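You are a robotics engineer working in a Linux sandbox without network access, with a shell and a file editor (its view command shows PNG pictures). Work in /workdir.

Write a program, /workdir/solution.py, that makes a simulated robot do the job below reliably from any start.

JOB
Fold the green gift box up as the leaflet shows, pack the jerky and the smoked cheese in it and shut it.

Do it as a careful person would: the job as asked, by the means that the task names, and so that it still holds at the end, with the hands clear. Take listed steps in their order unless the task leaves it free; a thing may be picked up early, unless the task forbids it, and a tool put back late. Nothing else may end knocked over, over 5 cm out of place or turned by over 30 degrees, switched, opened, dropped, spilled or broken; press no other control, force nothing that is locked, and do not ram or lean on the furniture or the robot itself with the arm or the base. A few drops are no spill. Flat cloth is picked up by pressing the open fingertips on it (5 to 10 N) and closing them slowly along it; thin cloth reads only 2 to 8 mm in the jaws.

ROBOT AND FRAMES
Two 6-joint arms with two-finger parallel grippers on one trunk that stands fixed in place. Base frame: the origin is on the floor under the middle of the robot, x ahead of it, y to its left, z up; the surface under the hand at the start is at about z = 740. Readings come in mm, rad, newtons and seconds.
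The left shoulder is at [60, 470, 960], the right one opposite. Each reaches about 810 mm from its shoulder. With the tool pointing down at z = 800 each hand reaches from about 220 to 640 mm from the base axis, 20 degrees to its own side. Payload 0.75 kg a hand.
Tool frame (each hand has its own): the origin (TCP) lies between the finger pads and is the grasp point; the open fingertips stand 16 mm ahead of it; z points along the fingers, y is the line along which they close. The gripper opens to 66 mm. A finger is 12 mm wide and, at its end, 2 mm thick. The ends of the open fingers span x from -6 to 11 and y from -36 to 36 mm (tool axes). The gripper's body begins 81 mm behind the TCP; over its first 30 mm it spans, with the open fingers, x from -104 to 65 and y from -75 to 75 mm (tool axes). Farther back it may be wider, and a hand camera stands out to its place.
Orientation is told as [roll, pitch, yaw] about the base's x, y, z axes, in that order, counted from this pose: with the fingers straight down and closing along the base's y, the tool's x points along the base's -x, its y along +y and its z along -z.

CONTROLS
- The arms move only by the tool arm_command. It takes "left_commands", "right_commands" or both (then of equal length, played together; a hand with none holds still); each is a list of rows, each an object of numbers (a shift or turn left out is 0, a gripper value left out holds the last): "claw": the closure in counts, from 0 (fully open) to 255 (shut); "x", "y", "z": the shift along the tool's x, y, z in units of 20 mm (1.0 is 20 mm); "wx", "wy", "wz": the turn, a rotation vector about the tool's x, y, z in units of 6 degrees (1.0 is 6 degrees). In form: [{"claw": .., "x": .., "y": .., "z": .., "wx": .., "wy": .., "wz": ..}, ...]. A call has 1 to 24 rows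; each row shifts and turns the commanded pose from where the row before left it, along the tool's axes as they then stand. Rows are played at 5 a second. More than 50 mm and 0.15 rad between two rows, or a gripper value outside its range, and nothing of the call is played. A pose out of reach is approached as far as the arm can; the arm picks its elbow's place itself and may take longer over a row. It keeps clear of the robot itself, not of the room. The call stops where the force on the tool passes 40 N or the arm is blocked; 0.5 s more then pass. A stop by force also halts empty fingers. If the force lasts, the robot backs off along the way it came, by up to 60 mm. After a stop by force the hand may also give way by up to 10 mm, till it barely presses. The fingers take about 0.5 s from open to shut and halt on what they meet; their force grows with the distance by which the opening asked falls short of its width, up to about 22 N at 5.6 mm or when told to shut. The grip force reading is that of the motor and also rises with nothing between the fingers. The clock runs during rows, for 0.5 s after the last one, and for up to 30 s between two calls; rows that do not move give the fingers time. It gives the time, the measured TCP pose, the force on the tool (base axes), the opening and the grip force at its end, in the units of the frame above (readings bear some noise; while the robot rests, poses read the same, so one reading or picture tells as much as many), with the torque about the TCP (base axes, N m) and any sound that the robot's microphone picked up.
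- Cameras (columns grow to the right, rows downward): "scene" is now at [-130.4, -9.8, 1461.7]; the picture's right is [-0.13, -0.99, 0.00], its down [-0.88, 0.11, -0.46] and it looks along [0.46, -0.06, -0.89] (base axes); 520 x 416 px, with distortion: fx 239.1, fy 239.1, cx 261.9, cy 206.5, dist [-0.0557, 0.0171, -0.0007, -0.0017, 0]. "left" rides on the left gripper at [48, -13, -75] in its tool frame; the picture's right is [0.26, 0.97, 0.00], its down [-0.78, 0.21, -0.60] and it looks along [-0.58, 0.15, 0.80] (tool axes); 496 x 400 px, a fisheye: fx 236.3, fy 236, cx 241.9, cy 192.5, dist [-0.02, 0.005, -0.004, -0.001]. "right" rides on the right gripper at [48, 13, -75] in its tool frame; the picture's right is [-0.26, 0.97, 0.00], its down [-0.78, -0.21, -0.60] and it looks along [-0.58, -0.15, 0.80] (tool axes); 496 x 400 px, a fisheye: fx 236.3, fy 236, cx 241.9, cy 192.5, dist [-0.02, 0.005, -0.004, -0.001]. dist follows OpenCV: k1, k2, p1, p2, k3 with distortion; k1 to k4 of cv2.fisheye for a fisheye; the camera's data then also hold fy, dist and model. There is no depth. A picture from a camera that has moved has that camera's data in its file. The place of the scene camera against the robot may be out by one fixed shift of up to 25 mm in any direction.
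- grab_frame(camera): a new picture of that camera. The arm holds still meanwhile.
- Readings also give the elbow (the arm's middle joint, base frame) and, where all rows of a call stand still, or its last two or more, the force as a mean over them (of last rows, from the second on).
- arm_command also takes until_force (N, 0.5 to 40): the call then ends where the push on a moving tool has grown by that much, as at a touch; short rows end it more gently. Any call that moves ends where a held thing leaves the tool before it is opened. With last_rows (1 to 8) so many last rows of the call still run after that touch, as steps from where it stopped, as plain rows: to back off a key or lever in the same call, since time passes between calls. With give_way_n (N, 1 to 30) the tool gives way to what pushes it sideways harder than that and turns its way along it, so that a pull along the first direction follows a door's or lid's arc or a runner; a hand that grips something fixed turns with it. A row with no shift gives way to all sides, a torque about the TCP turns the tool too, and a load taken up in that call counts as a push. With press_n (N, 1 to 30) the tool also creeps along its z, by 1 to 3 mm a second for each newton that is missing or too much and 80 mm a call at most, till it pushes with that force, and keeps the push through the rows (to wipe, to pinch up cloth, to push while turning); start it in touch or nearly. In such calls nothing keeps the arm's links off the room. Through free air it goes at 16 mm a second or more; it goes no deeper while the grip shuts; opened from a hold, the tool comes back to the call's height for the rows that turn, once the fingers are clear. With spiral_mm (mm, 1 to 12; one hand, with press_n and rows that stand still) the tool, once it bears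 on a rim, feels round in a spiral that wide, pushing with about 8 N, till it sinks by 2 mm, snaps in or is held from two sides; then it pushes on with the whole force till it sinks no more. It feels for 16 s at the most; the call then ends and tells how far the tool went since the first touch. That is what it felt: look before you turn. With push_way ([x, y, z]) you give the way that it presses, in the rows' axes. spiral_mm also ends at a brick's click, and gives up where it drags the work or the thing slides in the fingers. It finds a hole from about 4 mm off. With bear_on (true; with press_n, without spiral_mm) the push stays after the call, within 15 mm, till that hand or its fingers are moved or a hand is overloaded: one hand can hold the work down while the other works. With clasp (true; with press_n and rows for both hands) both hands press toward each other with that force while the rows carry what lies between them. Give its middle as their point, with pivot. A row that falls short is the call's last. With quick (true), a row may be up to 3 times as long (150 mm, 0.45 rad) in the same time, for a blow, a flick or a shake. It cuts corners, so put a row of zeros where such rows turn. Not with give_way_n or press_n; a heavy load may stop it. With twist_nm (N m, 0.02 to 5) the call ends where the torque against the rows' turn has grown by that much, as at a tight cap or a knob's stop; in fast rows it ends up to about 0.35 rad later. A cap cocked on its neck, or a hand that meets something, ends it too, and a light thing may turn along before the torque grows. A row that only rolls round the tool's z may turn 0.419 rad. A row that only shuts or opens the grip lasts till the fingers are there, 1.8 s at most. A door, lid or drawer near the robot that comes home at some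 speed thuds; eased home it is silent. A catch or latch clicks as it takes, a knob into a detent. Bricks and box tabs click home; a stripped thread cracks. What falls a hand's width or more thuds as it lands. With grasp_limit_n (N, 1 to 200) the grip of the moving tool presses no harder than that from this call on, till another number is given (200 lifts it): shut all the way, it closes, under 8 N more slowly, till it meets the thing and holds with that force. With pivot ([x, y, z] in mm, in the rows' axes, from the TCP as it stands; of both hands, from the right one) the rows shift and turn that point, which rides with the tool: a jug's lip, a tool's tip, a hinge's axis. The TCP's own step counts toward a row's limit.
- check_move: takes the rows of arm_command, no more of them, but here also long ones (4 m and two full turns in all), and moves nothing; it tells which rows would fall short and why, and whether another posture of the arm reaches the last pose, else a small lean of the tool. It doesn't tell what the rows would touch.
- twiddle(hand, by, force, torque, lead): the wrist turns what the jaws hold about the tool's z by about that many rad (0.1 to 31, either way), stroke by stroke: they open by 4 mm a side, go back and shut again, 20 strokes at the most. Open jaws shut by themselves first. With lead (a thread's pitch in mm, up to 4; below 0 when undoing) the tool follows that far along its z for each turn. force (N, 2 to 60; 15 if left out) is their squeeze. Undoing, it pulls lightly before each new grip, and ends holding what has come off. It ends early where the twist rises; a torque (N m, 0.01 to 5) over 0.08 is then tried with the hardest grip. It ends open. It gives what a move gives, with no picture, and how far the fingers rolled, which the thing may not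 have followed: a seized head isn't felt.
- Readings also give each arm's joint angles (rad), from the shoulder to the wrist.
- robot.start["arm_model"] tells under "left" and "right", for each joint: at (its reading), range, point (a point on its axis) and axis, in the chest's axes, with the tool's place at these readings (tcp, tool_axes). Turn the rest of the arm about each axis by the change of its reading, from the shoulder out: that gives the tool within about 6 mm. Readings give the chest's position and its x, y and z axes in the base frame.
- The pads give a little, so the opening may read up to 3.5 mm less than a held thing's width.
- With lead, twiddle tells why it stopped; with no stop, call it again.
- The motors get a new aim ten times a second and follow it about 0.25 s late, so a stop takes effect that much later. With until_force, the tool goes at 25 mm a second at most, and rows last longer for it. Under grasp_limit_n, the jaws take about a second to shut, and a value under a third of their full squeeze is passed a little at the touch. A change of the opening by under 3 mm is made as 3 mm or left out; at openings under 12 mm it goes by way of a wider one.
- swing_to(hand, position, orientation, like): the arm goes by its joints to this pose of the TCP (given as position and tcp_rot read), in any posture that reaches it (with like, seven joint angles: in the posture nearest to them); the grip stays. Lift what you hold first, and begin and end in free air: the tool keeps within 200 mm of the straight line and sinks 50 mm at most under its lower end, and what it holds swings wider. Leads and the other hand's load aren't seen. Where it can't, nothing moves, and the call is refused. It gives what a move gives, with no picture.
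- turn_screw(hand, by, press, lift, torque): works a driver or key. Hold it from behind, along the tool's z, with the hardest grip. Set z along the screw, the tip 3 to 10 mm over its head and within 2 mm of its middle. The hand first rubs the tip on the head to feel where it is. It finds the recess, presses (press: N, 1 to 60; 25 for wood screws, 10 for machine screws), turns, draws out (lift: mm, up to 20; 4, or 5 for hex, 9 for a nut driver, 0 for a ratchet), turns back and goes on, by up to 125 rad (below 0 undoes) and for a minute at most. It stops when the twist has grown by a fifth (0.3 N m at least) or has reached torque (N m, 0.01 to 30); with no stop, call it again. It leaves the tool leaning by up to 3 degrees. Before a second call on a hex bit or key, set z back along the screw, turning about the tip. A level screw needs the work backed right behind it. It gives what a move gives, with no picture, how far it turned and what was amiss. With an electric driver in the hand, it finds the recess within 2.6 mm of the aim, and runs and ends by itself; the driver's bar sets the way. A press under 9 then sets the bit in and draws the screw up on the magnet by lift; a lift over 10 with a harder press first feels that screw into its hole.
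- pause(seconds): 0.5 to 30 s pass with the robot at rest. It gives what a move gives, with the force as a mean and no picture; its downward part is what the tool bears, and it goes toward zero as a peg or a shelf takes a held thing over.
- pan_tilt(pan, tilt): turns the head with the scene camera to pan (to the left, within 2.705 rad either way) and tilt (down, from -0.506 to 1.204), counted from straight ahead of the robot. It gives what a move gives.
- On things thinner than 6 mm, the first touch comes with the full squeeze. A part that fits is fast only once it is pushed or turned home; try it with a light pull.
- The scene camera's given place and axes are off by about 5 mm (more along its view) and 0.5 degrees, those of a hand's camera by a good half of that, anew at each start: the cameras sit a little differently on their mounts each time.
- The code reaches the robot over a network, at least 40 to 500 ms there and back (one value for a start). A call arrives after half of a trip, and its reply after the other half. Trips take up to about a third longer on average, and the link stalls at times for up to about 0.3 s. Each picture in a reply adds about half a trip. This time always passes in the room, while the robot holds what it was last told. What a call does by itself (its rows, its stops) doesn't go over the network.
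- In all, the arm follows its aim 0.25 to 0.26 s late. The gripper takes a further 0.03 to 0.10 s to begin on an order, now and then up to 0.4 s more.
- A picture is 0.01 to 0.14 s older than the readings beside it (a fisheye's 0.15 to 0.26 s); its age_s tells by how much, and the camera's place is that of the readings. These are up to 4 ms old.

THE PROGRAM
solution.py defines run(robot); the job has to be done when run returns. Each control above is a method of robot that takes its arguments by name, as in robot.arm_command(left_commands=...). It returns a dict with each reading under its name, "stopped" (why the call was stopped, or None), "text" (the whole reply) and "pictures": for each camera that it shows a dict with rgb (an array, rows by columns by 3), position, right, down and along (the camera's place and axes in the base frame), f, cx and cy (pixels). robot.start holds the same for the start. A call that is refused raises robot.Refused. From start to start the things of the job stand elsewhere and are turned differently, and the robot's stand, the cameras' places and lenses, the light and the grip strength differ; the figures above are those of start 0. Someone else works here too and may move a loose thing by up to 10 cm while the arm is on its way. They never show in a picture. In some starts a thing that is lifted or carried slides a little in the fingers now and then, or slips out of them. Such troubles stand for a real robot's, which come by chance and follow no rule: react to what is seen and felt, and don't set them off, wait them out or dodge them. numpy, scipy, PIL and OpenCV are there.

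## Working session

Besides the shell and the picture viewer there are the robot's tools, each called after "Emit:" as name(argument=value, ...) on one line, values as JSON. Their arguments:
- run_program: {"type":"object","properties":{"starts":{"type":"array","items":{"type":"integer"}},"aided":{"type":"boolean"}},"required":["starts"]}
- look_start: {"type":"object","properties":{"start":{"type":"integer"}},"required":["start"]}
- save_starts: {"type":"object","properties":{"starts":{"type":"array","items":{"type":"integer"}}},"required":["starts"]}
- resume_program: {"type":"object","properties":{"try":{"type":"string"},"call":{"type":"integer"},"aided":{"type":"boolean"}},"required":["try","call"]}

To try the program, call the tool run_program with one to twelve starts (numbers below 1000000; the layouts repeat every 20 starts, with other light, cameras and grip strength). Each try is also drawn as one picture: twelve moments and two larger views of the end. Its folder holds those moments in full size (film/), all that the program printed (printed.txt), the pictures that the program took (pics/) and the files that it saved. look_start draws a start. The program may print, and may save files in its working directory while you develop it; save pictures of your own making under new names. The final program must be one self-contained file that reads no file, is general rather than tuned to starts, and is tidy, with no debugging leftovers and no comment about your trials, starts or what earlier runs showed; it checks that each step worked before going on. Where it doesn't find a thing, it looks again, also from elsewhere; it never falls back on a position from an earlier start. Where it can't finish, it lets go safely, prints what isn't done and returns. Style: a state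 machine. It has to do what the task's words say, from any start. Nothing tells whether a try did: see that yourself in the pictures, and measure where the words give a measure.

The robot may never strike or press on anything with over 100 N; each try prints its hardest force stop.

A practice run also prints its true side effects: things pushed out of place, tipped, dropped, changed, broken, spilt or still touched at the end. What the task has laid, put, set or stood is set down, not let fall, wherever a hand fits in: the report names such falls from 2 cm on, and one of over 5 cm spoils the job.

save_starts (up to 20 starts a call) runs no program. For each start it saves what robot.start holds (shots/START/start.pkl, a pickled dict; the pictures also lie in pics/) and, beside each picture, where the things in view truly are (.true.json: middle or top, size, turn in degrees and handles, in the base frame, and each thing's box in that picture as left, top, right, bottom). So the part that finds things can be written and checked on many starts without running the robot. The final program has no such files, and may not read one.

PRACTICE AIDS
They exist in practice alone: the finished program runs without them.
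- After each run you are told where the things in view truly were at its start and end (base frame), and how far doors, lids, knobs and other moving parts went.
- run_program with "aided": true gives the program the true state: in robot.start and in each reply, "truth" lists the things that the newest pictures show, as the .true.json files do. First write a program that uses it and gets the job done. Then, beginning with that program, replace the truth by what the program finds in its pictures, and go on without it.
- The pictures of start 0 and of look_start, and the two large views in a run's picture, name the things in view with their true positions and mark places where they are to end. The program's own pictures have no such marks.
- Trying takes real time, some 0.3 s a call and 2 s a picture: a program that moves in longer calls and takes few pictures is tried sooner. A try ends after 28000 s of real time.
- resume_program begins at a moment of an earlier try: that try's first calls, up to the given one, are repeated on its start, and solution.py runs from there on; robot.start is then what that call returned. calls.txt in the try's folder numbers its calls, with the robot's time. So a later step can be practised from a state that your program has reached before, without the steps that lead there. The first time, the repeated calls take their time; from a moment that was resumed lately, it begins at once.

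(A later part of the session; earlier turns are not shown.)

Emit:
run_program(starts=[82,84,85,86,87,92,93,94,95,96,97,99], aided=false)

```text
start 82: the program ran to its end; ended at 1141 s after 605 calls; force stops 0; side effects: none; picture: runs/073_start82/film.png
truly, at the start (base frame, mm): green gift box middle [382.0, 94.0, 741.0], turned 20.0 degrees; jerky middle [320.0, -180.0, 750.0], turned 87.0 degrees; green gift box inside top [381.0, 96.0, 743.0], turned 20.0 degrees; smoked cheese middle [598.0, -156.0, 751.0], turned 160.0 degrees; green gift box back wall middle [345.0, 196.0, 741.0], turned to -0.0 degrees (shut 90.0, open 0.0); green gift box right side middle [488.0, 132.0, 741.0], turned to -0.0 degrees (shut 90.0, open 0.0); green gift box right back ear middle [452.0, 234.0, 741.0], turned to 0.0 degrees (shut 90.0, open 0.0); green gift box front wall middle [418.0, -8.0, 741.0], turned to -0.0 degrees (shut 90.0, open 0.0); green gift box left side middle [275.0, 56.0, 741.0], turned to -0.0 degrees (shut 90.0, open 0.0); green gift box left back ear middle [239.0, 158.0, 741.0], turned to 0.0 degrees (shut 90.0, open 0.0); green gift box right front ear middle [524.0, 31.0, 741.0], turned to -0.0 degrees (shut 90.0, open 0.0); green gift box wall top middle [428.0, -36.0, 741.0], turned to -0.0 degrees (shut 90.0, open 0.0); green gift box lid middle [311.0, 293.0, 741.0], turned to 0.0 degrees (shut 90.0, open 0.0); gift box leaflet middle [656.0, 174.0, 873.0], turned -93.0 degrees; green gift box right lid wing middle [406.0, 331.0, 741.0], turned to 0.0 degrees (shut 90.0, open 0.0); green gift box left front ear middle [311.0, -45.0, 741.0], turned to -0.0 degrees (shut 90.0, open 0.0)
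truly, at the end (base frame, mm): green gift box middle [363.0, -11.0, 741.0], turned -2.0 degrees; smoked cheese middle [392.0, -5.0, 754.0], turned -91.0 degrees; breaker points middle [383.0, -463.0, 748.0], turned -90.0 degrees; green gift box wall top middle [360.0, -90.0, 795.0], turned to 87.4 degrees (shut 90.0, open 0.0); condenser middle [458.0, -463.0, 748.0], turned -90.0 degrees; green gift box front wall middle [360.0, -93.0, 768.0], turned to 89.5 degrees (shut 90.0, open 0.0); green gift box inner wall middle [361.0, -86.0, 769.0], turned to 91.8 degrees (shut 90.0, open 0.0); green gift box lid flap middle [361.0, -81.0, 771.0], turned to 87.1 degrees (shut 90.0, open 0.0); breaker plate middle [409.0, -560.0, 749.0], turned -90.0 degrees; green gift box lid middle [363.0, -4.0, 794.0], turned to 92.7 degrees (shut 90.0, open 0.0); green gift box left side middle [276.0, -8.0, 768.0], turned to 89.3 degrees (shut 90.0, open 0.0); green gift box left lid wing middle [280.0, -5.0, 774.0], turned to 88.0 degrees (shut 90.0, open 0.0); green gift box right lid wing middle [446.0, -10.0, 774.0], turned to 88.0 degrees (shut 90.0, open 0.0); green gift box right side middle [450.0, -14.0, 768.0], turned to 89.3 degrees (shut 90.0, open 0.0); green gift box left back ear middle [308.0, 69.0, 768.0], turned to 89.6 degrees (shut 90.0, open 0.0); green gift box back wall middle [366.0, 71.0, 768.0], turned to 87.7 degrees (shut 90.0, open 0.0)
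truly, parts that move: green gift box back wall turns from 90 (shut) to 0 (open) degrees: -0 at the start, -1.8 to 90.5 on the way, 87.7 at the end; green gift box right side turns from 90 (shut) to 0 (open) degrees: -0 at the start, -0 to 158.2 on the way, 89.3 at the end; green gift box right back ear turns from 90 (shut) to 0 (open) degrees: 0 at the start, -69 to 158.6 on the way, 89.6 at the end; green gift box front wall turns from 90 (shut) to 0 (open) degrees: -0 at the start, -7.6 to 90.6 on the way, 89.5 at the end; green gift box left side turns from 90 (shut) to 0 (open) degrees: -0 at the start, -0 to 158.4 on the way, 89.3 at the end; green gift box left back ear turns from 90 (shut) to 0 (open) degrees: 0 at the start, -70 to 160.1 on the way, 89.6 at the end; green gift box right front ear turns from 90 (shut) to 0 (open) degrees: -0 at the start, -69.1 to 143.6 on the way, 89.6 at the end; green gift box wall top turns from 90 (shut) to 0 (open) degrees: -0 at the start, -0.5 to 88.7 on the way, 87.4 at the end
The box is folded, packed and shut.

start 84: the program ran to its end; ended at 1227 s after 621 calls; force stops 0; side effects: none; picture: runs/073_start84/film.png
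truly, at the start (base frame, mm): green gift box middle [378.0, 199.0, 741.0], turned -2.0 degrees; jerky middle [394.0, -148.0, 750.0], turned -162.0 degrees; green gift box inside top [378.0, 201.0, 743.0], turned -2.0 degrees; smoked cheese middle [546.0, -33.0, 751.0], turned -76.0 degrees; green gift box back wall middle [382.0, 307.0, 741.0], turned to -0.0 degrees (shut 90.0, open 0.0); green gift box lid middle [386.0, 410.0, 741.0], turned to 0.0 degrees (shut 90.0, open 0.0); green gift box right back ear middle [495.0, 302.0, 741.0], turned to 0.0 degrees (shut 90.0, open 0.0); green gift box right lid wing middle [489.0, 409.0, 741.0], turned to 0.0 degrees (shut 90.0, open 0.0); green gift box left back ear middle [269.0, 311.0, 741.0], turned to 0.0 degrees (shut 90.0, open 0.0); green gift box left lid wing middle [284.0, 418.0, 741.0], turned to 0.0 degrees (shut 90.0, open 0.0); green gift box right side middle [491.0, 194.0, 741.0], turned to -0.0 degrees (shut 90.0, open 0.0); green gift box lid flap middle [391.0, 508.0, 741.0], turned to 0.0 degrees (shut 90.0, open 0.0); green gift box inner wall middle [371.0, 31.0, 741.0], turned to -0.0 degrees (shut 90.0, open 0.0); gift box leaflet middle [671.0, 269.0, 873.0], turned -90.0 degrees; green gift box wall top middle [372.0, 61.0, 741.0], turned to -0.0 degrees (shut 90.0, open 0.0); green gift box left front ear middle [260.0, 96.0, 741.0], turned to -0.0 degrees (shut 90.0, open 0.0)
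truly, at the end (base frame, mm): green gift box middle [362.0, -9.0, 741.0], turned -1.0 degrees; smoked cheese middle [390.0, -1.0, 754.0], turned -90.0 degrees; breaker points middle [383.0, -363.0, 748.0], turned -90.0 degrees; condenser middle [458.0, -363.0, 748.0], turned -90.0 degrees; breaker plate middle [409.0, -460.0, 749.0], turned -90.0 degrees; green gift box wall top middle [360.0, -87.0, 795.0], turned to 86.8 degrees (shut 90.0, open 0.0); green gift box front wall middle [360.0, -91.0, 768.0], turned to 89.5 degrees (shut 90.0, open 0.0); green gift box inner wall middle [360.0, -84.0, 769.0], turned to 92.4 degrees (shut 90.0, open 0.0); green gift box lid flap middle [360.0, -79.0, 771.0], turned to 87.0 degrees (shut 90.0, open 0.0); green gift box lid middle [362.0, -2.0, 794.0], turned to 92.8 degrees (shut 90.0, open 0.0); green gift box left side middle [275.0, -7.0, 768.0], turned to 89.4 degrees (shut 90.0, open 0.0); green gift box left lid wing middle [279.0, -3.0, 773.0], turned to 88.0 degrees (shut 90.0, open 0.0); green gift box right lid wing middle [445.0, -7.0, 773.0], turned to 88.0 degrees (shut 90.0, open 0.0); green gift box right side middle [449.0, -11.0, 768.0], turned to 89.4 degrees (shut 90.0, open 0.0); green gift box left back ear middle [306.0, 71.0, 768.0], turned to 89.5 degrees (shut 90.0, open 0.0); green gift box back wall middle [364.0, 74.0, 768.0], turned to 87.6 degrees (shut 90.0, open 0.0)
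truly, parts that move: green gift box back wall turns from 90 (shut) to 0 (open) degrees: -0 at the start, -1.8 to 90.5 on the way, 87.6 at the end; green gift box lid turns from 90 (shut) to 0 (open) degrees: 0 at the start, -6.8 to 92.8 on the way, 92.8 at the end; green gift box right back ear turns from 90 (shut) to 0 (open) degrees: 0 at the start, -69 to 160.4 on the way, 89.5 at the end; green gift box right lid wing turns from 90 (shut) to 0 (open) degrees: 0 at the start, -0.2 to 149.1 on the way, 88 at the end; green gift box left back ear turns from 90 (shut) to 0 (open) degrees: 0 at the start, -70.1 to 159.2 on the way, 89.5 at the end; green gift box left lid wing turns from 90 (shut) to 0 (open) degrees: 0 at the start, 0 to 149.6 on the way, 88 at the end; green gift box right side turns from 90 (shut) to 0 (open) degrees: -0 at the start, -0 to 158.2 on the way, 89.4 at the end; green gift box lid flap turns from 90 (shut) to 0 (open) degrees: 0 at the start, -40 to 129 on the way, 87 at the end
The box is folded, packed and shut.

start 85: the program ran to its end; ended at 1197 s after 646 calls; force stops 0; side effects: none; picture: runs/073_start85/film.png
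truly, at the start (base frame, mm): green gift box middle [329.0, 157.0, 741.0], turned 3.0 degrees; jerky middle [382.0, -124.0, 750.0], turned 7.0 degrees; green gift box inside top [329.0, 159.0, 743.0], turned 3.0 degrees; smoked cheese middle [379.0, -197.0, 751.0], turned -177.0 degrees; green gift box inner wall middle [337.0, -11.0, 741.0], turned to -0.0 degrees (shut 90.0, open 0.0); green gift box wall top middle [336.0, 19.0, 741.0], turned to -0.0 degrees (shut 90.0, open 0.0); green gift box right front ear middle [447.0, 55.0, 741.0], turned to -0.0 degrees (shut 90.0, open 0.0); green gift box front wall middle [334.0, 49.0, 741.0], turned to -0.0 degrees (shut 90.0, open 0.0); green gift box right back ear middle [436.0, 270.0, 741.0], turned to 0.0 degrees (shut 90.0, open 0.0); green gift box right side middle [442.0, 163.0, 741.0], turned to -0.0 degrees (shut 90.0, open 0.0); green gift box back wall middle [323.0, 265.0, 741.0], turned to -0.0 degrees (shut 90.0, open 0.0); green gift box right lid wing middle [420.0, 376.0, 741.0], turned to 0.0 degrees (shut 90.0, open 0.0); green gift box lid middle [318.0, 368.0, 741.0], turned to 0.0 degrees (shut 90.0, open 0.0); green gift box left front ear middle [221.0, 44.0, 741.0], turned to -0.0 degrees (shut 90.0, open 0.0); green gift box left back ear middle [211.0, 259.0, 741.0], turned to 0.0 degrees (shut 90.0, open 0.0); gift box leaflet middle [695.0, 254.0, 873.0], turned -96.0 degrees
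truly, at the end (base frame, mm): green gift box middle [366.0, -2.0, 741.0], turned 0.0 degrees; smoked cheese middle [397.0, 7.0, 754.0], turned -90.0 degrees; breaker points middle [433.0, -413.0, 748.0], turned -90.0 degrees; green gift box wall top middle [366.0, -81.0, 795.0], turned to 87.0 degrees (shut 90.0, open 0.0); condenser middle [508.0, -413.0, 748.0], turned -90.0 degrees; green gift box front wall middle [366.0, -84.0, 768.0], turned to 89.5 degrees (shut 90.0, open 0.0); green gift box inner wall middle [366.0, -77.0, 769.0], turned to 92.2 degrees (shut 90.0, open 0.0); green gift box lid flap middle [366.0, -72.0, 772.0], turned to 87.1 degrees (shut 90.0, open 0.0); breaker plate middle [459.0, -510.0, 749.0], turned -90.0 degrees; green gift box lid middle [366.0, 5.0, 794.0], turned to 92.7 degrees (shut 90.0, open 0.0); green gift box left side middle [279.0, -1.0, 768.0], turned to 89.4 degrees (shut 90.0, open 0.0); green gift box left lid wing middle [283.0, 2.0, 774.0], turned to 88.0 degrees (shut 90.0, open 0.0); green gift box right lid wing middle [449.0, 1.0, 774.0], turned to 88.9 degrees (shut 90.0, open 0.0); green gift box right side middle [453.0, -3.0, 768.0], turned to 89.4 degrees (shut 90.0, open 0.0); green gift box left back ear middle [309.0, 77.0, 768.0], turned to 89.5 degrees (shut 90.0, open 0.0); green gift box back wall middle [367.0, 81.0, 768.0], turned to 87.6 degrees (shut 90.0, open 0.0)
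truly, parts that move: green gift box inner wall turns from 90 (shut) to 0 (open) degrees: -0 at the start, -0.1 to 127.2 on the way, 92.2 at the end; green gift box wall top turns from 90 (shut) to 0 (open) degrees: -0 at the start, -0.8 to 89.3 on the way, 87 at the end; green gift box right front ear turns from 90 (shut) to 0 (open) degrees: -0 at the start, -67.1 to 145.7 on the way, 89.6 at the end; green gift box front wall turns from 90 (shut) to 0 (open) degrees: -0 at the start, -6.1 to 90.6 on the way, 89.5 at the end; green gift box right back ear turns from 90 (shut) to 0 (open) degrees: 0 at the start, -67.1 to 159.2 on the way, 89.5 at the end; green gift box right side turns from 90 (shut) to 0 (open) degrees: -0 at the start, -0 to 157.6 on the way, 89.4 at the end; green gift box back wall turns from 90 (shut) to 0 (open) degrees: -0 at the start, -1.8 to 90.5 on the way, 87.6 at the end; green gift box right lid wing turns from 90 (shut) to 0 (open) degrees: 0 at the start, 0 to 153.2 on the way, 88.9 at the end
pack: a finger has come down on the jerky
The box is folded, packed and shut.

start 86: the program ran to its end; ended at 1108 s after 561 calls; force stops 0; side effects: none; picture: runs/073_start86/film.png
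truly, at the start (base frame, mm): green gift box middle [393.0, 84.0, 741.0], turned 1.0 degrees; jerky middle [466.0, -140.0, 750.0], turned 14.0 degrees; green gift box inside top [393.0, 85.0, 743.0], turned 1.0 degrees; smoked cheese middle [627.0, -161.0, 751.0], turned -142.0 degrees; green gift box inner wall middle [395.0, -84.0, 741.0], turned to -0.0 degrees (shut 90.0, open 0.0); green gift box wall top middle [395.0, -54.0, 741.0], turned to -0.0 degrees (shut 90.0, open 0.0); green gift box front wall middle [395.0, -25.0, 741.0], turned to -0.0 degrees (shut 90.0, open 0.0); green gift box left side middle [280.0, 82.0, 741.0], turned to -0.0 degrees (shut 90.0, open 0.0); green gift box left front ear middle [282.0, -25.0, 741.0], turned to -0.0 degrees (shut 90.0, open 0.0); green gift box left back ear middle [279.0, 190.0, 741.0], turned to 0.0 degrees (shut 90.0, open 0.0); green gift box back wall middle [392.0, 192.0, 741.0], turned to -0.0 degrees (shut 90.0, open 0.0); green gift box right front ear middle [508.0, -23.0, 741.0], turned to -0.0 degrees (shut 90.0, open 0.0); breaker points middle [483.0, -413.0, 748.0], turned -90.0 degrees; green gift box left lid wing middle [289.0, 297.0, 741.0], turned to 0.0 degrees (shut 90.0, open 0.0); green gift box right side middle [507.0, 85.0, 741.0], turned to -0.0 degrees (shut 90.0, open 0.0); green gift box lid middle [391.0, 295.0, 741.0], turned to 0.0 degrees (shut 90.0, open 0.0)
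truly, at the end (base frame, mm): green gift box middle [362.0, -4.0, 741.0], turned 0.0 degrees; smoked cheese middle [394.0, 2.0, 754.0], turned -89.0 degrees; breaker points middle [483.0, -413.0, 748.0], turned -90.0 degrees; green gift box wall top middle [361.0, -82.0, 795.0], turned to 86.3 degrees (shut 90.0, open 0.0); green gift box front wall middle [361.0, -86.0, 768.0], turned to 89.5 degrees (shut 90.0, open 0.0); green gift box inner wall middle [361.0, -79.0, 769.0], turned to 92.9 degrees (shut 90.0, open 0.0); green gift box lid flap middle [361.0, -74.0, 772.0], turned to 87.3 degrees (shut 90.0, open 0.0); condenser middle [558.0, -413.0, 748.0], turned -90.0 degrees; breaker plate middle [509.0, -510.0, 749.0], turned -90.0 degrees; green gift box lid middle [362.0, 3.0, 794.0], turned to 92.5 degrees (shut 90.0, open 0.0); green gift box left side middle [275.0, -3.0, 768.0], turned to 89.3 degrees (shut 90.0, open 0.0); green gift box left lid wing middle [279.0, 0.0, 774.0], turned to 88.0 degrees (shut 90.0, open 0.0); green gift box right lid wing middle [444.0, -1.0, 774.0], turned to 88.0 degrees (shut 90.0, open 0.0); green gift box right side middle [448.0, -4.0, 768.0], turned to 89.3 degrees (shut 90.0, open 0.0); green gift box left back ear middle [305.0, 75.0, 768.0], turned to 89.5 degrees (shut 90.0, open 0.0); green gift box back wall middle [362.0, 79.0, 768.0], turned to 87.8 degrees (shut 90.0, open 0.0)
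truly, parts that move: green gift box inner wall turns from 90 (shut) to 0 (open) degrees: -0 at the start, -0.2 to 125.8 on the way, 92.9 at the end; green gift box wall top turns from 90 (shut) to 0 (open) degrees: -0 at the start, -1.5 to 88.6 on the way, 86.3 at the end; green gift box front wall turns from 90 (shut) to 0 (open) degrees: -0 at the start, -6 to 90.6 on the way, 89.5 at the end; green gift box left side turns from 90 (shut) to 0 (open) degrees: -0 at the start, -0 to 158.2 on the way, 89.3 at the end; green gift box left front ear turns from 90 (shut) to 0 (open) degrees: -0 at the start, -69.3 to 144.2 on the way, 89.6 at the end; green gift box left back ear turns from 90 (shut) to 0 (open) degrees: 0 at the start, -69.3 to 157.9 on the way, 89.5 at the end; green gift box back wall turns from 90 (shut) to 0 (open) degrees: -0 at the start, -1.8 to 90.5 on the way, 87.8 at the end; green gift box right front ear turns from 90 (shut) to 0 (open) degrees: -0 at the start, -69.1 to 144 on the way, 89.6 at the end
The box is folded, packed and shut.

start 87: the program ran to its end; ended at 1114 s after 616 calls; force stops 0; side effects: cheese pack was dropped, not set down; smoked cheese was let fall 7 cm into its place; picture: runs/073_start87/film.png
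truly, at the start (base frame, mm): green gift box middle [329.0, 76.0, 741.0], turned 6.0 degrees; jerky middle [423.0, -313.0, 750.0], turned -79.0 degrees; green gift box inside top [329.0, 77.0, 743.0], turned 6.0 degrees; smoked cheese middle [565.0, -160.0, 751.0], turned -154.0 degrees; green gift box right side middle [442.0, 87.0, 741.0], turned to -0.0 degrees (shut 90.0, open 0.0); green gift box back wall middle [318.0, 183.0, 741.0], turned to -0.0 degrees (shut 90.0, open 0.0); green gift box front wall middle [341.0, -32.0, 741.0], turned to -0.0 degrees (shut 90.0, open 0.0); gift box leaflet middle [580.0, 171.0, 873.0], turned -86.0 degrees; condenser middle [408.0, -513.0, 748.0], turned -90.0 degrees; green gift box left side middle [217.0, 64.0, 741.0], turned to -0.0 degrees (shut 90.0, open 0.0); green gift box right back ear middle [431.0, 194.0, 741.0], turned to 0.0 degrees (shut 90.0, open 0.0); green gift box right front ear middle [453.0, -20.0, 741.0], turned to -0.0 degrees (shut 90.0, open 0.0); green gift box wall top middle [344.0, -62.0, 741.0], turned to -0.0 degrees (shut 90.0, open 0.0); breaker points middle [333.0, -513.0, 748.0], turned -90.0 degrees; green gift box inner wall middle [347.0, -91.0, 741.0], turned to -0.0 degrees (shut 90.0, open 0.0); green gift box left back ear middle [206.0, 171.0, 741.0], turned to 0.0 degrees (shut 90.0, open 0.0)
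truly, at the end (base frame, mm): green gift box middle [330.0, -7.0, 741.0], turned 0.0 degrees; smoked cheese middle [367.0, -3.0, 754.0], turned -93.0 degrees; breaker points middle [333.0, -513.0, 748.0], turned -90.0 degrees; green gift box wall top middle [330.0, -86.0, 795.0], turned to 87.7 degrees (shut 90.0, open 0.0); condenser middle [408.0, -513.0, 748.0], turned -90.0 degrees; green gift box front wall middle [330.0, -89.0, 768.0], turned to 89.5 degrees (shut 90.0, open 0.0); green gift box inner wall middle [330.0, -82.0, 769.0], turned to 91.6 degrees (shut 90.0, open 0.0); green gift box lid flap middle [330.0, -77.0, 771.0], turned to 87.0 degrees (shut 90.0, open 0.0); breaker plate middle [359.0, -610.0, 749.0], turned -90.0 degrees; green gift box lid middle [330.0, 0.0, 794.0], turned to 92.7 degrees (shut 90.0, open 0.0); green gift box left lid wing middle [248.0, -3.0, 774.0], turned to 88.0 degrees (shut 90.0, open 0.0); green gift box left side middle [244.0, -7.0, 768.0], turned to 89.4 degrees (shut 90.0, open 0.0); green gift box right lid wing middle [413.0, -4.0, 773.0], turned to 88.1 degrees (shut 90.0, open 0.0); green gift box right side middle [417.0, -8.0, 768.0], turned to 89.4 degrees (shut 90.0, open 0.0); green gift box back wall middle [331.0, 76.0, 768.0], turned to 87.6 degrees (shut 90.0, open 0.0); green gift box left back ear middle [273.0, 72.0, 768.0], turned to 89.5 degrees (shut 90.0, open 0.0)
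truly, parts that move: green gift box right side turns from 90 (shut) to 0 (open) degrees: -0 at the start, -0 to 157.7 on the way, 89.4 at the end; green gift box back wall turns from 90 (shut) to 0 (open) degrees: -0 at the start, -1.8 to 90.5 on the way, 87.6 at the end; green gift box front wall turns from 90 (shut) to 0 (open) degrees: -0 at the start, -4.9 to 90.6 on the way, 89.5 at the end; green gift box left side turns from 90 (shut) to 0 (open) degrees: -0 at the start, -0 to 158.4 on the way, 89.4 at the end; green gift box right back ear turns from 90 (shut) to 0 (open) degrees: 0 at the start, -67.6 to 159.3 on the way, 89.5 at the end; green gift box right front ear turns from 90 (shut) to 0 (open) degrees: -0 at the start, -67.6 to 147.3 on the way, 89.6 at the end; green gift box wall top turns from 90 (shut) to 0 (open) degrees: -0 at the start, -2.4 to 88.8 on the way, 87.7 at the end; green gift box inner wall turns from 90 (shut) to 0 (open) degrees: -0 at the start, -0.1 to 126.3 on the way, 91.6 at the end
pack: the move was stopped: stopped in row 10 (right hand): the held thing left the tool; the commanded pose is now the measured one
The box is folded, packed and shut.

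start 92: the program ran to its end; ended at 1140 s after 622 calls; force stops 0; side effects: none; picture: runs/073_start92/film.png
truly, at the start (base frame, mm): green gift box middle [387.0, 146.0, 741.0], turned 29.0 degrees; jerky middle [523.0, -157.0, 750.0], turned 108.0 degrees; green gift box inside top [386.0, 147.0, 743.0], turned 29.0 degrees; smoked cheese middle [369.0, -165.0, 751.0], turned 170.0 degrees; green gift box back wall middle [335.0, 241.0, 741.0], turned to -0.0 degrees (shut 90.0, open 0.0); green gift box right side middle [486.0, 201.0, 741.0], turned to -0.0 degrees (shut 90.0, open 0.0); green gift box left side middle [288.0, 91.0, 741.0], turned to -0.0 degrees (shut 90.0, open 0.0); green gift box right back ear middle [434.0, 295.0, 741.0], turned to 0.0 degrees (shut 90.0, open 0.0); green gift box front wall middle [440.0, 51.0, 741.0], turned to -0.0 degrees (shut 90.0, open 0.0); green gift box left back ear middle [236.0, 185.0, 741.0], turned to 0.0 degrees (shut 90.0, open 0.0); green gift box wall top middle [454.0, 25.0, 741.0], turned to -0.0 degrees (shut 90.0, open 0.0); green gift box right front ear middle [538.0, 107.0, 741.0], turned to -0.0 degrees (shut 90.0, open 0.0); green gift box left front ear middle [340.0, -3.0, 741.0], turned to -0.0 degrees (shut 90.0, open 0.0); green gift box lid middle [285.0, 331.0, 741.0], turned to -0.0 degrees (shut 90.0, open 0.0); green gift box inner wall middle [468.0, -1.0, 741.0], turned to -0.0 degrees (shut 90.0, open 0.0); green gift box right lid wing middle [373.0, 383.0, 741.0], turned to 0.0 degrees (shut 90.0, open 0.0)
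truly, at the end (base frame, mm): green gift box middle [368.0, -5.0, 741.0], turned 0.0 degrees; smoked cheese middle [397.0, 2.0, 754.0], turned -90.0 degrees; breaker points middle [433.0, -413.0, 748.0], turned -90.0 degrees; green gift box wall top middle [368.0, -84.0, 795.0], turned to 85.7 degrees (shut 90.0, open 0.0); condenser middle [508.0, -413.0, 748.0], turned -90.0 degrees; green gift box front wall middle [368.0, -87.0, 768.0], turned to 89.5 degrees (shut 90.0, open 0.0); green gift box inner wall middle [368.0, -80.0, 769.0], turned to 93.5 degrees (shut 90.0, open 0.0); green gift box lid flap middle [368.0, -75.0, 770.0], turned to 86.7 degrees (shut 90.0, open 0.0); breaker plate middle [459.0, -510.0, 749.0], turned -90.0 degrees; green gift box lid middle [368.0, 2.0, 793.0], turned to 93.1 degrees (shut 90.0, open 0.0); green gift box left side middle [281.0, -5.0, 768.0], turned to 89.4 degrees (shut 90.0, open 0.0); green gift box left lid wing middle [285.0, -1.0, 773.0], turned to 88.0 degrees (shut 90.0, open 0.0); green gift box right lid wing middle [451.0, -2.0, 773.0], turned to 88.5 degrees (shut 90.0, open 0.0); green gift box right side middle [455.0, -6.0, 768.0], turned to 89.4 degrees (shut 90.0, open 0.0); green gift box left back ear middle [311.0, 74.0, 768.0], turned to 89.5 degrees (shut 90.0, open 0.0); green gift box back wall middle [369.0, 78.0, 768.0], turned to 87.7 degrees (shut 90.0, open 0.0)
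truly, parts that move: green gift box back wall turns from 90 (shut) to 0 (open) degrees: -0 at the start, -1.8 to 90.5 on the way, 87.7 at the end; green gift box right side turns from 90 (shut) to 0 (open) degrees: -0 at the start, -0 to 157.9 on the way, 89.4 at the end; green gift box left side turns from 90 (shut) to 0 (open) degrees: -0 at the start, -0 to 158.3 on the way, 89.4 at the end; green gift box right back ear turns from 90 (shut) to 0 (open) degrees: 0 at the start, -68.1 to 159.2 on the way, 89.5 at the end; green gift box front wall turns from 90 (shut) to 0 (open) degrees: -0 at the start, -5 to 90.6 on the way, 89.5 at the end; green gift box left back ear turns from 90 (shut) to 0 (open) degrees: 0 at the start, -69.6 to 158.9 on the way, 89.5 at the end; green gift box wall top turns from 90 (shut) to 0 (open) degrees: -0 at the start, -4.7 to 88.9 on the way, 85.7 at the end; green gift box right front ear turns from 90 (shut) to 0 (open) degrees: -0 at the start, -68.2 to 145.2 on the way, 89.6 at the end
The box is folded, packed and shut.

start 93: the program ran to its end; ended at 1277 s after 612 calls; force stops 0; side effects: none; picture: runs/073_start93/film.png
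truly, at the start (base frame, mm): green gift box middle [321.0, 39.0, 741.0], turned -23.0 degrees; jerky middle [266.0, -216.0, 750.0], turned -43.0 degrees; green gift box inside top [322.0, 41.0, 743.0], turned -23.0 degrees; smoked cheese middle [485.0, -276.0, 751.0], turned 18.0 degrees; green gift box left side middle [216.0, 83.0, 741.0], turned to -0.0 degrees (shut 90.0, open 0.0); green gift box front wall middle [279.0, -61.0, 741.0], turned to -0.0 degrees (shut 90.0, open 0.0); green gift box left front ear middle [175.0, -17.0, 741.0], turned to -0.0 degrees (shut 90.0, open 0.0); green gift box wall top middle [268.0, -88.0, 741.0], turned to -0.0 degrees (shut 90.0, open 0.0); green gift box back wall middle [362.0, 139.0, 741.0], turned to -0.0 degrees (shut 90.0, open 0.0); green gift box right side middle [425.0, -4.0, 741.0], turned to -0.0 degrees (shut 90.0, open 0.0); green gift box inner wall middle [257.0, -115.0, 741.0], turned to -0.0 degrees (shut 90.0, open 0.0); green gift box left back ear middle [258.0, 182.0, 741.0], turned to 0.0 degrees (shut 90.0, open 0.0); green gift box right front ear middle [384.0, -103.0, 741.0], turned to -0.0 degrees (shut 90.0, open 0.0); green gift box right back ear middle [467.0, 95.0, 741.0], turned to 0.0 degrees (shut 90.0, open 0.0); condenser middle [458.0, -513.0, 748.0], turned -90.0 degrees; breaker points middle [383.0, -513.0, 748.0], turned -90.0 degrees
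truly, at the end (base frame, mm): green gift box middle [356.0, -1.0, 741.0], turned -1.0 degrees; smoked cheese middle [387.0, 9.0, 754.0], turned 90.0 degrees; green gift box wall top middle [356.0, -80.0, 795.0], turned to 88.1 degrees (shut 90.0, open 0.0); breaker points middle [383.0, -513.0, 748.0], turned -90.0 degrees; green gift box front wall middle [356.0, -83.0, 768.0], turned to 89.5 degrees (shut 90.0, open 0.0); green gift box inner wall middle [356.0, -76.0, 769.0], turned to 91.2 degrees (shut 90.0, open 0.0); green gift box lid flap middle [356.0, -72.0, 771.0], turned to 87.1 degrees (shut 90.0, open 0.0); condenser middle [458.0, -513.0, 748.0], turned -90.0 degrees; green gift box lid middle [357.0, 6.0, 794.0], turned to 92.7 degrees (shut 90.0, open 0.0); green gift box left side middle [270.0, 0.0, 768.0], turned to 89.4 degrees (shut 90.0, open 0.0); green gift box left lid wing middle [274.0, 3.0, 773.0], turned to 88.0 degrees (shut 90.0, open 0.0); breaker plate middle [409.0, -610.0, 749.0], turned -90.0 degrees; green gift box right lid wing middle [439.0, 2.0, 773.0], turned to 88.0 degrees (shut 90.0, open 0.0); green gift box right side middle [443.0, -2.0, 768.0], turned to 89.4 degrees (shut 90.0, open 0.0); green gift box left back ear middle [300.0, 78.0, 768.0], turned to 89.5 degrees (shut 90.0, open 0.0); green gift box back wall middle [357.0, 81.0, 768.0], turned to 87.9 degrees (shut 90.0, open 0.0)
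truly, parts that move: green gift box left side turns from 90 (shut) to 0 (open) degrees: -0 at the start, -0 to 147.8 on the way, 89.4 at the end; green gift box front wall turns from 90 (shut) to 0 (open) degrees: -0 at the start, -6.4 to 90.6 on the way, 89.5 at the end; green gift box left front ear turns from 90 (shut) to 0 (open) degrees: -0 at the start, -31.7 to 142.1 on the way, 89.6 at the end; green gift box wall top turns from 90 (shut) to 0 (open) degrees: -0 at the start, -0.8 to 89.3 on the way, 88.1 at the end; green gift box back wall turns from 90 (shut) to 0 (open) degrees: -0 at the start, -1.8 to 90.5 on the way, 87.9 at the end; green gift box right side turns from 90 (shut) to 0 (open) degrees: -0 at the start, -0 to 158 on the way, 89.4 at the end; green gift box inner wall turns from 90 (shut) to 0 (open) degrees: -0 at the start, -0.1 to 124 on the way, 91.2 at the end; green gift box left back ear turns from 90 (shut) to 0 (open) degrees: 0 at the start, -31.6 to 161.9 on the way, 89.5 at the end
The box is folded, packed and shut.

start 94: the program ran to its end; ended at 1203 s after 588 calls; force stops 0; side effects: none; picture: runs/073_start94/film.png
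truly, at the start (base frame, mm): green gift box middle [298.0, -4.0, 741.0], turned 5.0 degrees; jerky middle [436.0, -297.0, 750.0], turned 106.0 degrees; green gift box inside top [297.0, -2.0, 743.0], turned 5.0 degrees; smoked cheese middle [262.0, -292.0, 751.0], turned 80.0 degrees; green gift box right side middle [410.0, 7.0, 741.0], turned to -0.0 degrees (shut 90.0, open 0.0); green gift box front wall middle [307.0, -111.0, 741.0], turned to -0.0 degrees (shut 90.0, open 0.0); green gift box back wall middle [288.0, 104.0, 741.0], turned to -0.0 degrees (shut 90.0, open 0.0); green gift box right front ear middle [420.0, -101.0, 741.0], turned to -0.0 degrees (shut 90.0, open 0.0); green gift box right back ear middle [401.0, 114.0, 741.0], turned to 0.0 degrees (shut 90.0, open 0.0); green gift box wall top middle [310.0, -141.0, 741.0], turned to -0.0 degrees (shut 90.0, open 0.0); green gift box left side middle [185.0, -14.0, 741.0], turned to -0.0 degrees (shut 90.0, open 0.0); green gift box inner wall middle [313.0, -170.0, 741.0], turned to -0.0 degrees (shut 90.0, open 0.0); green gift box left front ear middle [195.0, -121.0, 741.0], turned to -0.0 degrees (shut 90.0, open 0.0); green gift box left back ear middle [175.0, 93.0, 741.0], turned to 0.0 degrees (shut 90.0, open 0.0); green gift box lid middle [279.0, 207.0, 741.0], turned to 0.0 degrees (shut 90.0, open 0.0); green gift box right lid wing middle [380.0, 219.0, 741.0], turned to 0.0 degrees (shut 90.0, open 0.0)
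truly, at the end (base frame, mm): green gift box middle [356.0, 0.0, 741.0], turned 0.0 degrees; smoked cheese middle [385.0, 4.0, 754.0], turned 91.0 degrees; green gift box wall top middle [357.0, -79.0, 795.0], turned to 84.2 degrees (shut 90.0, open 0.0); green gift box front wall middle [357.0, -82.0, 768.0], turned to 89.5 degrees (shut 90.0, open 0.0); green gift box inner wall middle [357.0, -75.0, 769.0], turned to 95.0 degrees (shut 90.0, open 0.0); green gift box lid flap middle [357.0, -70.0, 772.0], turned to 87.3 degrees (shut 90.0, open 0.0); breaker points middle [383.0, -563.0, 748.0], turned -90.0 degrees; condenser middle [458.0, -563.0, 748.0], turned -90.0 degrees; green gift box lid middle [356.0, 7.0, 794.0], turned to 92.4 degrees (shut 90.0, open 0.0); green gift box left lid wing middle [273.0, 3.0, 774.0], turned to 88.0 degrees (shut 90.0, open 0.0); green gift box left side middle [269.0, -1.0, 768.0], turned to 89.3 degrees (shut 90.0, open 0.0); green gift box right lid wing middle [438.0, 4.0, 774.0], turned to 89.1 degrees (shut 90.0, open 0.0); green gift box right side middle [443.0, 1.0, 768.0], turned to 89.3 degrees (shut 90.0, open 0.0); green gift box back wall middle [355.0, 82.0, 768.0], turned to 87.6 degrees (shut 90.0, open 0.0); breaker plate middle [409.0, -660.0, 749.0], turned -90.0 degrees; green gift box right back ear middle [413.0, 79.0, 768.0], turned to 89.4 degrees (shut 90.0, open 0.0)
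truly, parts that move: green gift box right side turns from 90 (shut) to 0 (open) degrees: -0 at the start, -0 to 157.8 on the way, 89.3 at the end; green gift box front wall turns from 90 (shut) to 0 (open) degrees: -0 at the start, -5.6 to 90.6 on the way, 89.5 at the end; green gift box back wall turns from 90 (shut) to 0 (open) degrees: -0 at the start, -1.7 to 90.5 on the way, 87.6 at the end; green gift box right front ear turns from 90 (shut) to 0 (open) degrees: -0 at the start, -67.7 to 145.4 on the way, 89.6 at the end; green gift box right back ear turns from 90 (shut) to 0 (open) degrees: 0 at the start, -67.6 to 160.3 on the way, 89.4 at the end; green gift box wall top turns from 90 (shut) to 0 (open) degrees: -0 at the start, -0.8 to 89.9 on the way, 84.2 at the end; green gift box left side turns from 90 (shut) to 0 (open) degrees: -0 at the start, -0 to 148.8 on the way, 89.3 at the end; green gift box inner wall turns from 90 (shut) to 0 (open) degrees: -0 at the start, -0.1 to 123.8 on the way, 95 at the end
The box is folded, packed and shut.

start 95: the program ran to its end; ended at 1218 s after 654 calls; force stops 0; side effects: none; picture: runs/073_start95/film.png
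truly, at the start (base frame, mm): green gift box middle [317.0, 232.0, 741.0], turned 26.0 degrees; jerky middle [321.0, -73.0, 750.0], turned 23.0 degrees; green gift box inside top [316.0, 233.0, 743.0], turned 26.0 degrees; smoked cheese middle [520.0, -81.0, 751.0], turned 135.0 degrees; gift box leaflet middle [653.0, 329.0, 873.0], turned -91.0 degrees; green gift box right back ear middle [371.0, 378.0, 741.0], turned to 0.0 degrees (shut 90.0, open 0.0); green gift box right side middle [418.0, 282.0, 741.0], turned to -0.0 degrees (shut 90.0, open 0.0); green gift box inner wall middle [391.0, 81.0, 741.0], turned to -0.0 degrees (shut 90.0, open 0.0); green gift box left front ear middle [263.0, 85.0, 741.0], turned to -0.0 degrees (shut 90.0, open 0.0); green gift box right lid wing middle [314.0, 469.0, 741.0], turned to 0.0 degrees (shut 90.0, open 0.0); green gift box back wall middle [269.0, 329.0, 741.0], turned to -0.0 degrees (shut 90.0, open 0.0); green gift box right front ear middle [465.0, 185.0, 741.0], turned to -0.0 degrees (shut 90.0, open 0.0); green gift box wall top middle [378.0, 108.0, 741.0], turned to -0.0 degrees (shut 90.0, open 0.0); green gift box front wall middle [364.0, 135.0, 741.0], turned to -0.0 degrees (shut 90.0, open 0.0); green gift box lid middle [223.0, 421.0, 741.0], turned to -0.0 degrees (shut 90.0, open 0.0); breaker points middle [383.0, -363.0, 748.0], turned -90.0 degrees
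truly, at the end (base frame, mm): green gift box middle [358.0, -5.0, 741.0], turned -1.0 degrees; smoked cheese middle [387.0, 4.0, 754.0], turned -90.0 degrees; breaker points middle [383.0, -363.0, 748.0], turned -90.0 degrees; condenser middle [458.0, -363.0, 748.0], turned -90.0 degrees; breaker plate middle [409.0, -460.0, 749.0], turned -90.0 degrees; green gift box wall top middle [357.0, -84.0, 795.0], turned to 87.7 degrees (shut 90.0, open 0.0); green gift box front wall middle [357.0, -87.0, 768.0], turned to 89.5 degrees (shut 90.0, open 0.0); green gift box inner wall middle [357.0, -80.0, 769.0], turned to 91.5 degrees (shut 90.0, open 0.0); green gift box lid flap middle [357.0, -76.0, 771.0], turned to 87.0 degrees (shut 90.0, open 0.0); green gift box lid middle [358.0, 1.0, 794.0], turned to 92.8 degrees (shut 90.0, open 0.0); green gift box left side middle [272.0, -4.0, 768.0], turned to 89.4 degrees (shut 90.0, open 0.0); green gift box left lid wing middle [276.0, 0.0, 773.0], turned to 88.0 degrees (shut 90.0, open 0.0); green gift box right lid wing middle [441.0, -3.0, 773.0], turned to 89.2 degrees (shut 90.0, open 0.0); green gift box right side middle [445.0, -7.0, 768.0], turned to 89.4 degrees (shut 90.0, open 0.0); green gift box left back ear middle [303.0, 74.0, 768.0], turned to 89.7 degrees (shut 90.0, open 0.0); gift box leaflet middle [653.0, 329.0, 873.0], turned -91.0 degrees
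truly, parts that move: green gift box right back ear turns from 90 (shut) to 0 (open) degrees: 0 at the start, -70.2 to 159.6 on the way, 89.7 at the end; green gift box right side turns from 90 (shut) to 0 (open) degrees: -0 at the start, -0 to 158.5 on the way, 89.4 at the end; green gift box inner wall turns from 90 (shut) to 0 (open) degrees: -0 at the start, -0.1 to 123.5 on the way, 91.5 at the end; green gift box left front ear turns from 90 (shut) to 0 (open) degrees: -0 at the start, -42.1 to 144.8 on the way, 89.6 at the end; green gift box right lid wing turns from 90 (shut) to 0 (open) degrees: 0 at the start, 0 to 153.9 on the way, 89.2 at the end; green gift box back wall turns from 90 (shut) to 0 (open) degrees: -0 at the start, -1.8 to 90.5 on the way, 87.8 at the end; green gift box right front ear turns from 90 (shut) to 0 (open) degrees: -0 at the start, -70.2 to 144 on the way, 89.6 at the end; green gift box wall top turns from 90 (shut) to 0 (open) degrees: -0 at the start, -3.6 to 89.7 on the way, 87.7 at the end
make_room: the move was stopped: stopped in row 3 (right hand): the held thing left the tool; the commanded pose is now the measured one
The box is folded, packed and shut.

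start 96: the program ran to its end; ended at 1209 s after 644 calls; force stops 0; side effects: none; picture: runs/073_start96/film.png
truly, at the start (base frame, mm): green gift box middle [408.0, 60.0, 741.0], turned 33.0 degrees; jerky middle [283.0, -248.0, 750.0], turned 110.0 degrees; green gift box inside top [407.0, 62.0, 743.0], turned 33.0 degrees; smoked cheese middle [600.0, -241.0, 751.0], turned 132.0 degrees; green gift box left front ear middle [372.0, -92.0, 741.0], turned to -0.0 degrees (shut 90.0, open 0.0); green gift box left back ear middle [254.0, 89.0, 741.0], turned to 0.0 degrees (shut 90.0, open 0.0); green gift box left side middle [313.0, -2.0, 741.0], turned to 0.0 degrees (shut 90.0, open 0.0); breaker points middle [433.0, -513.0, 748.0], turned -90.0 degrees; green gift box inner wall middle [499.0, -80.0, 741.0], turned to -0.0 degrees (shut 90.0, open 0.0); green gift box back wall middle [349.0, 151.0, 741.0], turned to -0.0 degrees (shut 90.0, open 0.0); green gift box wall top middle [483.0, -56.0, 741.0], turned to -0.0 degrees (shut 90.0, open 0.0); condenser middle [508.0, -513.0, 748.0], turned -90.0 degrees; green gift box left lid wing middle [205.0, 184.0, 741.0], turned to 0.0 degrees (shut 90.0, open 0.0); green gift box front wall middle [467.0, -31.0, 741.0], turned to -0.0 degrees (shut 90.0, open 0.0); green gift box lid middle [292.0, 237.0, 741.0], turned to -0.0 degrees (shut 90.0, open 0.0); green gift box right back ear middle [444.0, 212.0, 741.0], turned to 0.0 degrees (shut 90.0, open 0.0)
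truly, at the end (base frame, mm): green gift box middle [368.0, -6.0, 741.0], turned -1.0 degrees; smoked cheese middle [400.0, 1.0, 754.0], turned -90.0 degrees; green gift box wall top middle [366.0, -85.0, 795.0], turned to 86.4 degrees (shut 90.0, open 0.0); green gift box front wall middle [366.0, -88.0, 768.0], turned to 89.5 degrees (shut 90.0, open 0.0); breaker points middle [433.0, -513.0, 748.0], turned -90.0 degrees; green gift box inner wall middle [366.0, -81.0, 769.0], turned to 92.8 degrees (shut 90.0, open 0.0); green gift box lid flap middle [366.0, -77.0, 772.0], turned to 87.1 degrees (shut 90.0, open 0.0); condenser middle [508.0, -513.0, 748.0], turned -90.0 degrees; green gift box lid middle [368.0, 1.0, 794.0], turned to 92.7 degrees (shut 90.0, open 0.0); green gift box left side middle [281.0, -5.0, 768.0], turned to 89.4 degrees (shut 90.0, open 0.0); green gift box left lid wing middle [285.0, -1.0, 774.0], turned to 88.0 degrees (shut 90.0, open 0.0); breaker plate middle [459.0, -610.0, 749.0], turned -90.0 degrees; green gift box right lid wing middle [450.0, -4.0, 774.0], turned to 88.0 degrees (shut 90.0, open 0.0); green gift box right side middle [454.0, -8.0, 768.0], turned to 89.4 degrees (shut 90.0, open 0.0); green gift box left back ear middle [312.0, 73.0, 768.0], turned to 89.5 degrees (shut 90.0, open 0.0); green gift box back wall middle [369.0, 76.0, 768.0], turned to 87.6 degrees (shut 90.0, open 0.0)
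truly, parts that move: green gift box left front ear turns from 90 (shut) to 0 (open) degrees: -0 at the start, -70.6 to 146.9 on the way, 89.6 at the end; green gift box left back ear turns from 90 (shut) to 0 (open) degrees: 0 at the start, -70.5 to 161 on the way, 89.5 at the end; green gift box left side turns from 90 (shut) to 0 (open) degrees: 0 at the start, 0 to 158.6 on the way, 89.4 at the end; green gift box inner wall turns from 90 (shut) to 0 (open) degrees: -0 at the start, -0.2 to 126.5 on the way, 92.8 at the end; green gift box back wall turns from 90 (shut) to 0 (open) degrees: -0 at the start, -1.8 to 90.5 on the way, 87.6 at the end; green gift box wall top turns from 90 (shut) to 0 (open) degrees: -0 at the start, -2.2 to 88.2 on the way, 86.4 at the end; green gift box left lid wing turns from 90 (shut) to 0 (open) degrees: 0 at the start, 0 to 149.2 on the way, 88 at the end; green gift box front wall turns from 90 (shut) to 0 (open) degrees: -0 at the start, -5.7 to 90.5 on the way, 89.5 at the end
The box is folded, packed and shut.

start 97: the program ran to its end; ended at 1096 s after 610 calls; force stops 0; side effects: none; picture: runs/073_start97/film.png
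truly, at the start (base frame, mm): green gift box middle [436.0, 96.0, 741.0], turned 32.0 degrees; jerky middle [370.0, -135.0, 750.0], turned -71.0 degrees; green gift box inside top [435.0, 98.0, 743.0], turned 32.0 degrees; smoked cheese middle [512.0, -261.0, 751.0], turned 23.0 degrees; green gift box left back ear middle [283.0, 128.0, 741.0], turned to 0.0 degrees (shut 90.0, open 0.0); green gift box left side middle [339.0, 37.0, 741.0], turned to -0.0 degrees (shut 90.0, open 0.0); green gift box back wall middle [379.0, 188.0, 741.0], turned to -0.0 degrees (shut 90.0, open 0.0); green gift box left front ear middle [396.0, -55.0, 741.0], turned to -0.0 degrees (shut 90.0, open 0.0); green gift box left lid wing middle [236.0, 225.0, 741.0], turned to 0.0 degrees (shut 90.0, open 0.0); green gift box lid middle [324.0, 276.0, 741.0], turned to -0.0 degrees (shut 90.0, open 0.0); green gift box front wall middle [493.0, 4.0, 741.0], turned to -0.0 degrees (shut 90.0, open 0.0); green gift box inner wall middle [524.0, -46.0, 741.0], turned to -0.0 degrees (shut 90.0, open 0.0); green gift box wall top middle [508.0, -21.0, 741.0], turned to -0.0 degrees (shut 90.0, open 0.0); green gift box right back ear middle [475.0, 247.0, 741.0], turned to 0.0 degrees (shut 90.0, open 0.0); green gift box right side middle [532.0, 156.0, 741.0], turned to -0.0 degrees (shut 90.0, open 0.0); green gift box right lid wing middle [410.0, 332.0, 741.0], turned to 0.0 degrees (shut 90.0, open 0.0)
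truly, at the end (base frame, mm): green gift box middle [358.0, -10.0, 741.0], turned -1.0 degrees; smoked cheese middle [388.0, -3.0, 754.0], turned 89.0 degrees; green gift box wall top middle [356.0, -88.0, 795.0], turned to 87.4 degrees (shut 90.0, open 0.0); green gift box front wall middle [356.0, -92.0, 768.0], turned to 89.5 degrees (shut 90.0, open 0.0); green gift box inner wall middle [356.0, -85.0, 769.0], turned to 91.8 degrees (shut 90.0, open 0.0); green gift box lid flap middle [356.0, -80.0, 771.0], turned to 87.0 degrees (shut 90.0, open 0.0); breaker points middle [483.0, -463.0, 748.0], turned -90.0 degrees; condenser middle [558.0, -463.0, 748.0], turned -90.0 degrees; green gift box lid middle [358.0, -3.0, 794.0], turned to 92.7 degrees (shut 90.0, open 0.0); green gift box left side middle [271.0, -8.0, 768.0], turned to 89.3 degrees (shut 90.0, open 0.0); green gift box left lid wing middle [275.0, -4.0, 773.0], turned to 88.0 degrees (shut 90.0, open 0.0); breaker plate middle [509.0, -560.0, 749.0], turned -90.0 degrees; green gift box right lid wing middle [440.0, -8.0, 773.0], turned to 88.0 degrees (shut 90.0, open 0.0); green gift box right side middle [444.0, -12.0, 768.0], turned to 89.3 degrees (shut 90.0, open 0.0); green gift box back wall middle [360.0, 73.0, 768.0], turned to 87.7 degrees (shut 90.0, open 0.0); green gift box right back ear middle [417.0, 67.0, 768.0], turned to 89.5 degrees (shut 90.0, open 0.0)
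truly, parts that move: green gift box left back ear turns from 90 (shut) to 0 (open) degrees: 0 at the start, -38.7 to 161.1 on the way, 89.5 at the end; green gift box left side turns from 90 (shut) to 0 (open) degrees: -0 at the start, -0 to 149.5 on the way, 89.3 at the end; green gift box back wall turns from 90 (shut) to 0 (open) degrees: -0 at the start, -1.8 to 90.5 on the way, 87.7 at the end; green gift box left front ear turns from 90 (shut) to 0 (open) degrees: -0 at the start, -38.8 to 146.3 on the way, 89.6 at the end; green gift box left lid wing turns from 90 (shut) to 0 (open) degrees: 0 at the start, 0 to 146.5 on the way, 88 at the end; green gift box lid turns from 90 (shut) to 0 (open) degrees: -0 at the start, -11.1 to 92.7 on the way, 92.7 at the end; green gift box front wall turns from 90 (shut) to 0 (open) degrees: -0 at the start, -4.4 to 90.6 on the way, 89.5 at the end; green gift box inner wall turns from 90 (shut) to 0 (open) degrees: -0 at the start, -0 to 123 on the way, 91.8 at the end
The box is folded, packed and shut.

start 99: the program ran to its end; ended at 1208 s after 647 calls; force stops 0; side effects: none; picture: runs/073_start99/film.png
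truly, at the start (base frame, mm): green gift box middle [422.0, 92.0, 741.0], turned 7.0 degrees; jerky middle [462.0, -203.0, 750.0], turned -70.0 degrees; green gift box inside top [422.0, 94.0, 743.0], turned 7.0 degrees; smoked cheese middle [619.0, -71.0, 751.0], turned 5.0 degrees; green gift box left side middle [310.0, 78.0, 741.0], turned to -0.0 degrees (shut 90.0, open 0.0); green gift box left back ear middle [297.0, 185.0, 741.0], turned to 0.0 degrees (shut 90.0, open 0.0); green gift box back wall middle [409.0, 200.0, 741.0], turned to -0.0 degrees (shut 90.0, open 0.0); green gift box left front ear middle [323.0, -28.0, 741.0], turned to -0.0 degrees (shut 90.0, open 0.0); green gift box front wall middle [435.0, -15.0, 741.0], turned to -0.0 degrees (shut 90.0, open 0.0); green gift box left lid wing middle [294.0, 293.0, 741.0], turned to 0.0 degrees (shut 90.0, open 0.0); green gift box wall top middle [439.0, -45.0, 741.0], turned to -0.0 degrees (shut 90.0, open 0.0); green gift box right side middle [534.0, 106.0, 741.0], turned to -0.0 degrees (shut 90.0, open 0.0); green gift box lid middle [396.0, 302.0, 741.0], turned to 0.0 degrees (shut 90.0, open 0.0); green gift box right back ear middle [521.0, 213.0, 741.0], turned to 0.0 degrees (shut 90.0, open 0.0); green gift box inner wall middle [442.0, -74.0, 741.0], turned to -0.0 degrees (shut 90.0, open 0.0); green gift box right front ear middle [547.0, -1.0, 741.0], turned to -0.0 degrees (shut 90.0, open 0.0)
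truly, at the end (base frame, mm): green gift box middle [361.0, -4.0, 741.0], turned -1.0 degrees; smoked cheese middle [390.0, 6.0, 754.0], turned 90.0 degrees; breaker points middle [433.0, -463.0, 748.0], turned -90.0 degrees; green gift box wall top middle [360.0, -82.0, 795.0], turned to 85.9 degrees (shut 90.0, open 0.0); green gift box front wall middle [360.0, -86.0, 768.0], turned to 89.5 degrees (shut 90.0, open 0.0); green gift box inner wall middle [360.0, -79.0, 769.0], turned to 93.3 degrees (shut 90.0, open 0.0); green gift box lid flap middle [360.0, -74.0, 771.0], turned to 86.9 degrees (shut 90.0, open 0.0); condenser middle [508.0, -463.0, 748.0], turned -90.0 degrees; breaker plate middle [459.0, -560.0, 749.0], turned -90.0 degrees; green gift box lid middle [361.0, 3.0, 794.0], turned to 92.9 degrees (shut 90.0, open 0.0); green gift box left side middle [274.0, -3.0, 768.0], turned to 89.4 degrees (shut 90.0, open 0.0); green gift box left lid wing middle [278.0, 1.0, 773.0], turned to 88.0 degrees (shut 90.0, open 0.0); green gift box right lid wing middle [444.0, -1.0, 773.0], turned to 88.8 degrees (shut 90.0, open 0.0); green gift box right side middle [448.0, -5.0, 768.0], turned to 89.4 degrees (shut 90.0, open 0.0); green gift box back wall middle [362.0, 79.0, 768.0], turned to 87.6 degrees (shut 90.0, open 0.0); green gift box right back ear middle [420.0, 74.0, 768.0], turned to 89.5 degrees (shut 90.0, open 0.0)
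truly, parts that move: green gift box left side turns from 90 (shut) to 0 (open) degrees: -0 at the start, -0 to 157.9 on the way, 89.4 at the end; green gift box left back ear turns from 90 (shut) to 0 (open) degrees: 0 at the start, -68.5 to 159.5 on the way, 89.5 at the end; green gift box back wall turns from 90 (shut) to 0 (open) degrees: -0 at the start, -1.8 to 90.5 on the way, 87.6 at the end; green gift box left front ear turns from 90 (shut) to 0 (open) degrees: -0 at the start, -68.5 to 145.3 on the way, 89.6 at the end; green gift box front wall turns from 90 (shut) to 0 (open) degrees: -0 at the start, -4.5 to 90.6 on the way, 89.5 at the end; green gift box left lid wing turns from 90 (shut) to 0 (open) degrees: 0 at the start, 0 to 150.1 on the way, 88 at the end; green gift box wall top turns from 90 (shut) to 0 (open) degrees: -0 at the start, -3.8 to 88.5 on the way, 85.9 at the end; green gift box right side turns from 90 (shut) to 0 (open) degrees: -0 at the start, -0 to 157.7 on the way, 89.4 at the end
make_room: a finger has come down on the jerky
pack: the move was stopped: stopped in row 2 (right hand): the held thing left the tool; the commanded pose is now the measured one
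The box is folded, packed and shut.
```

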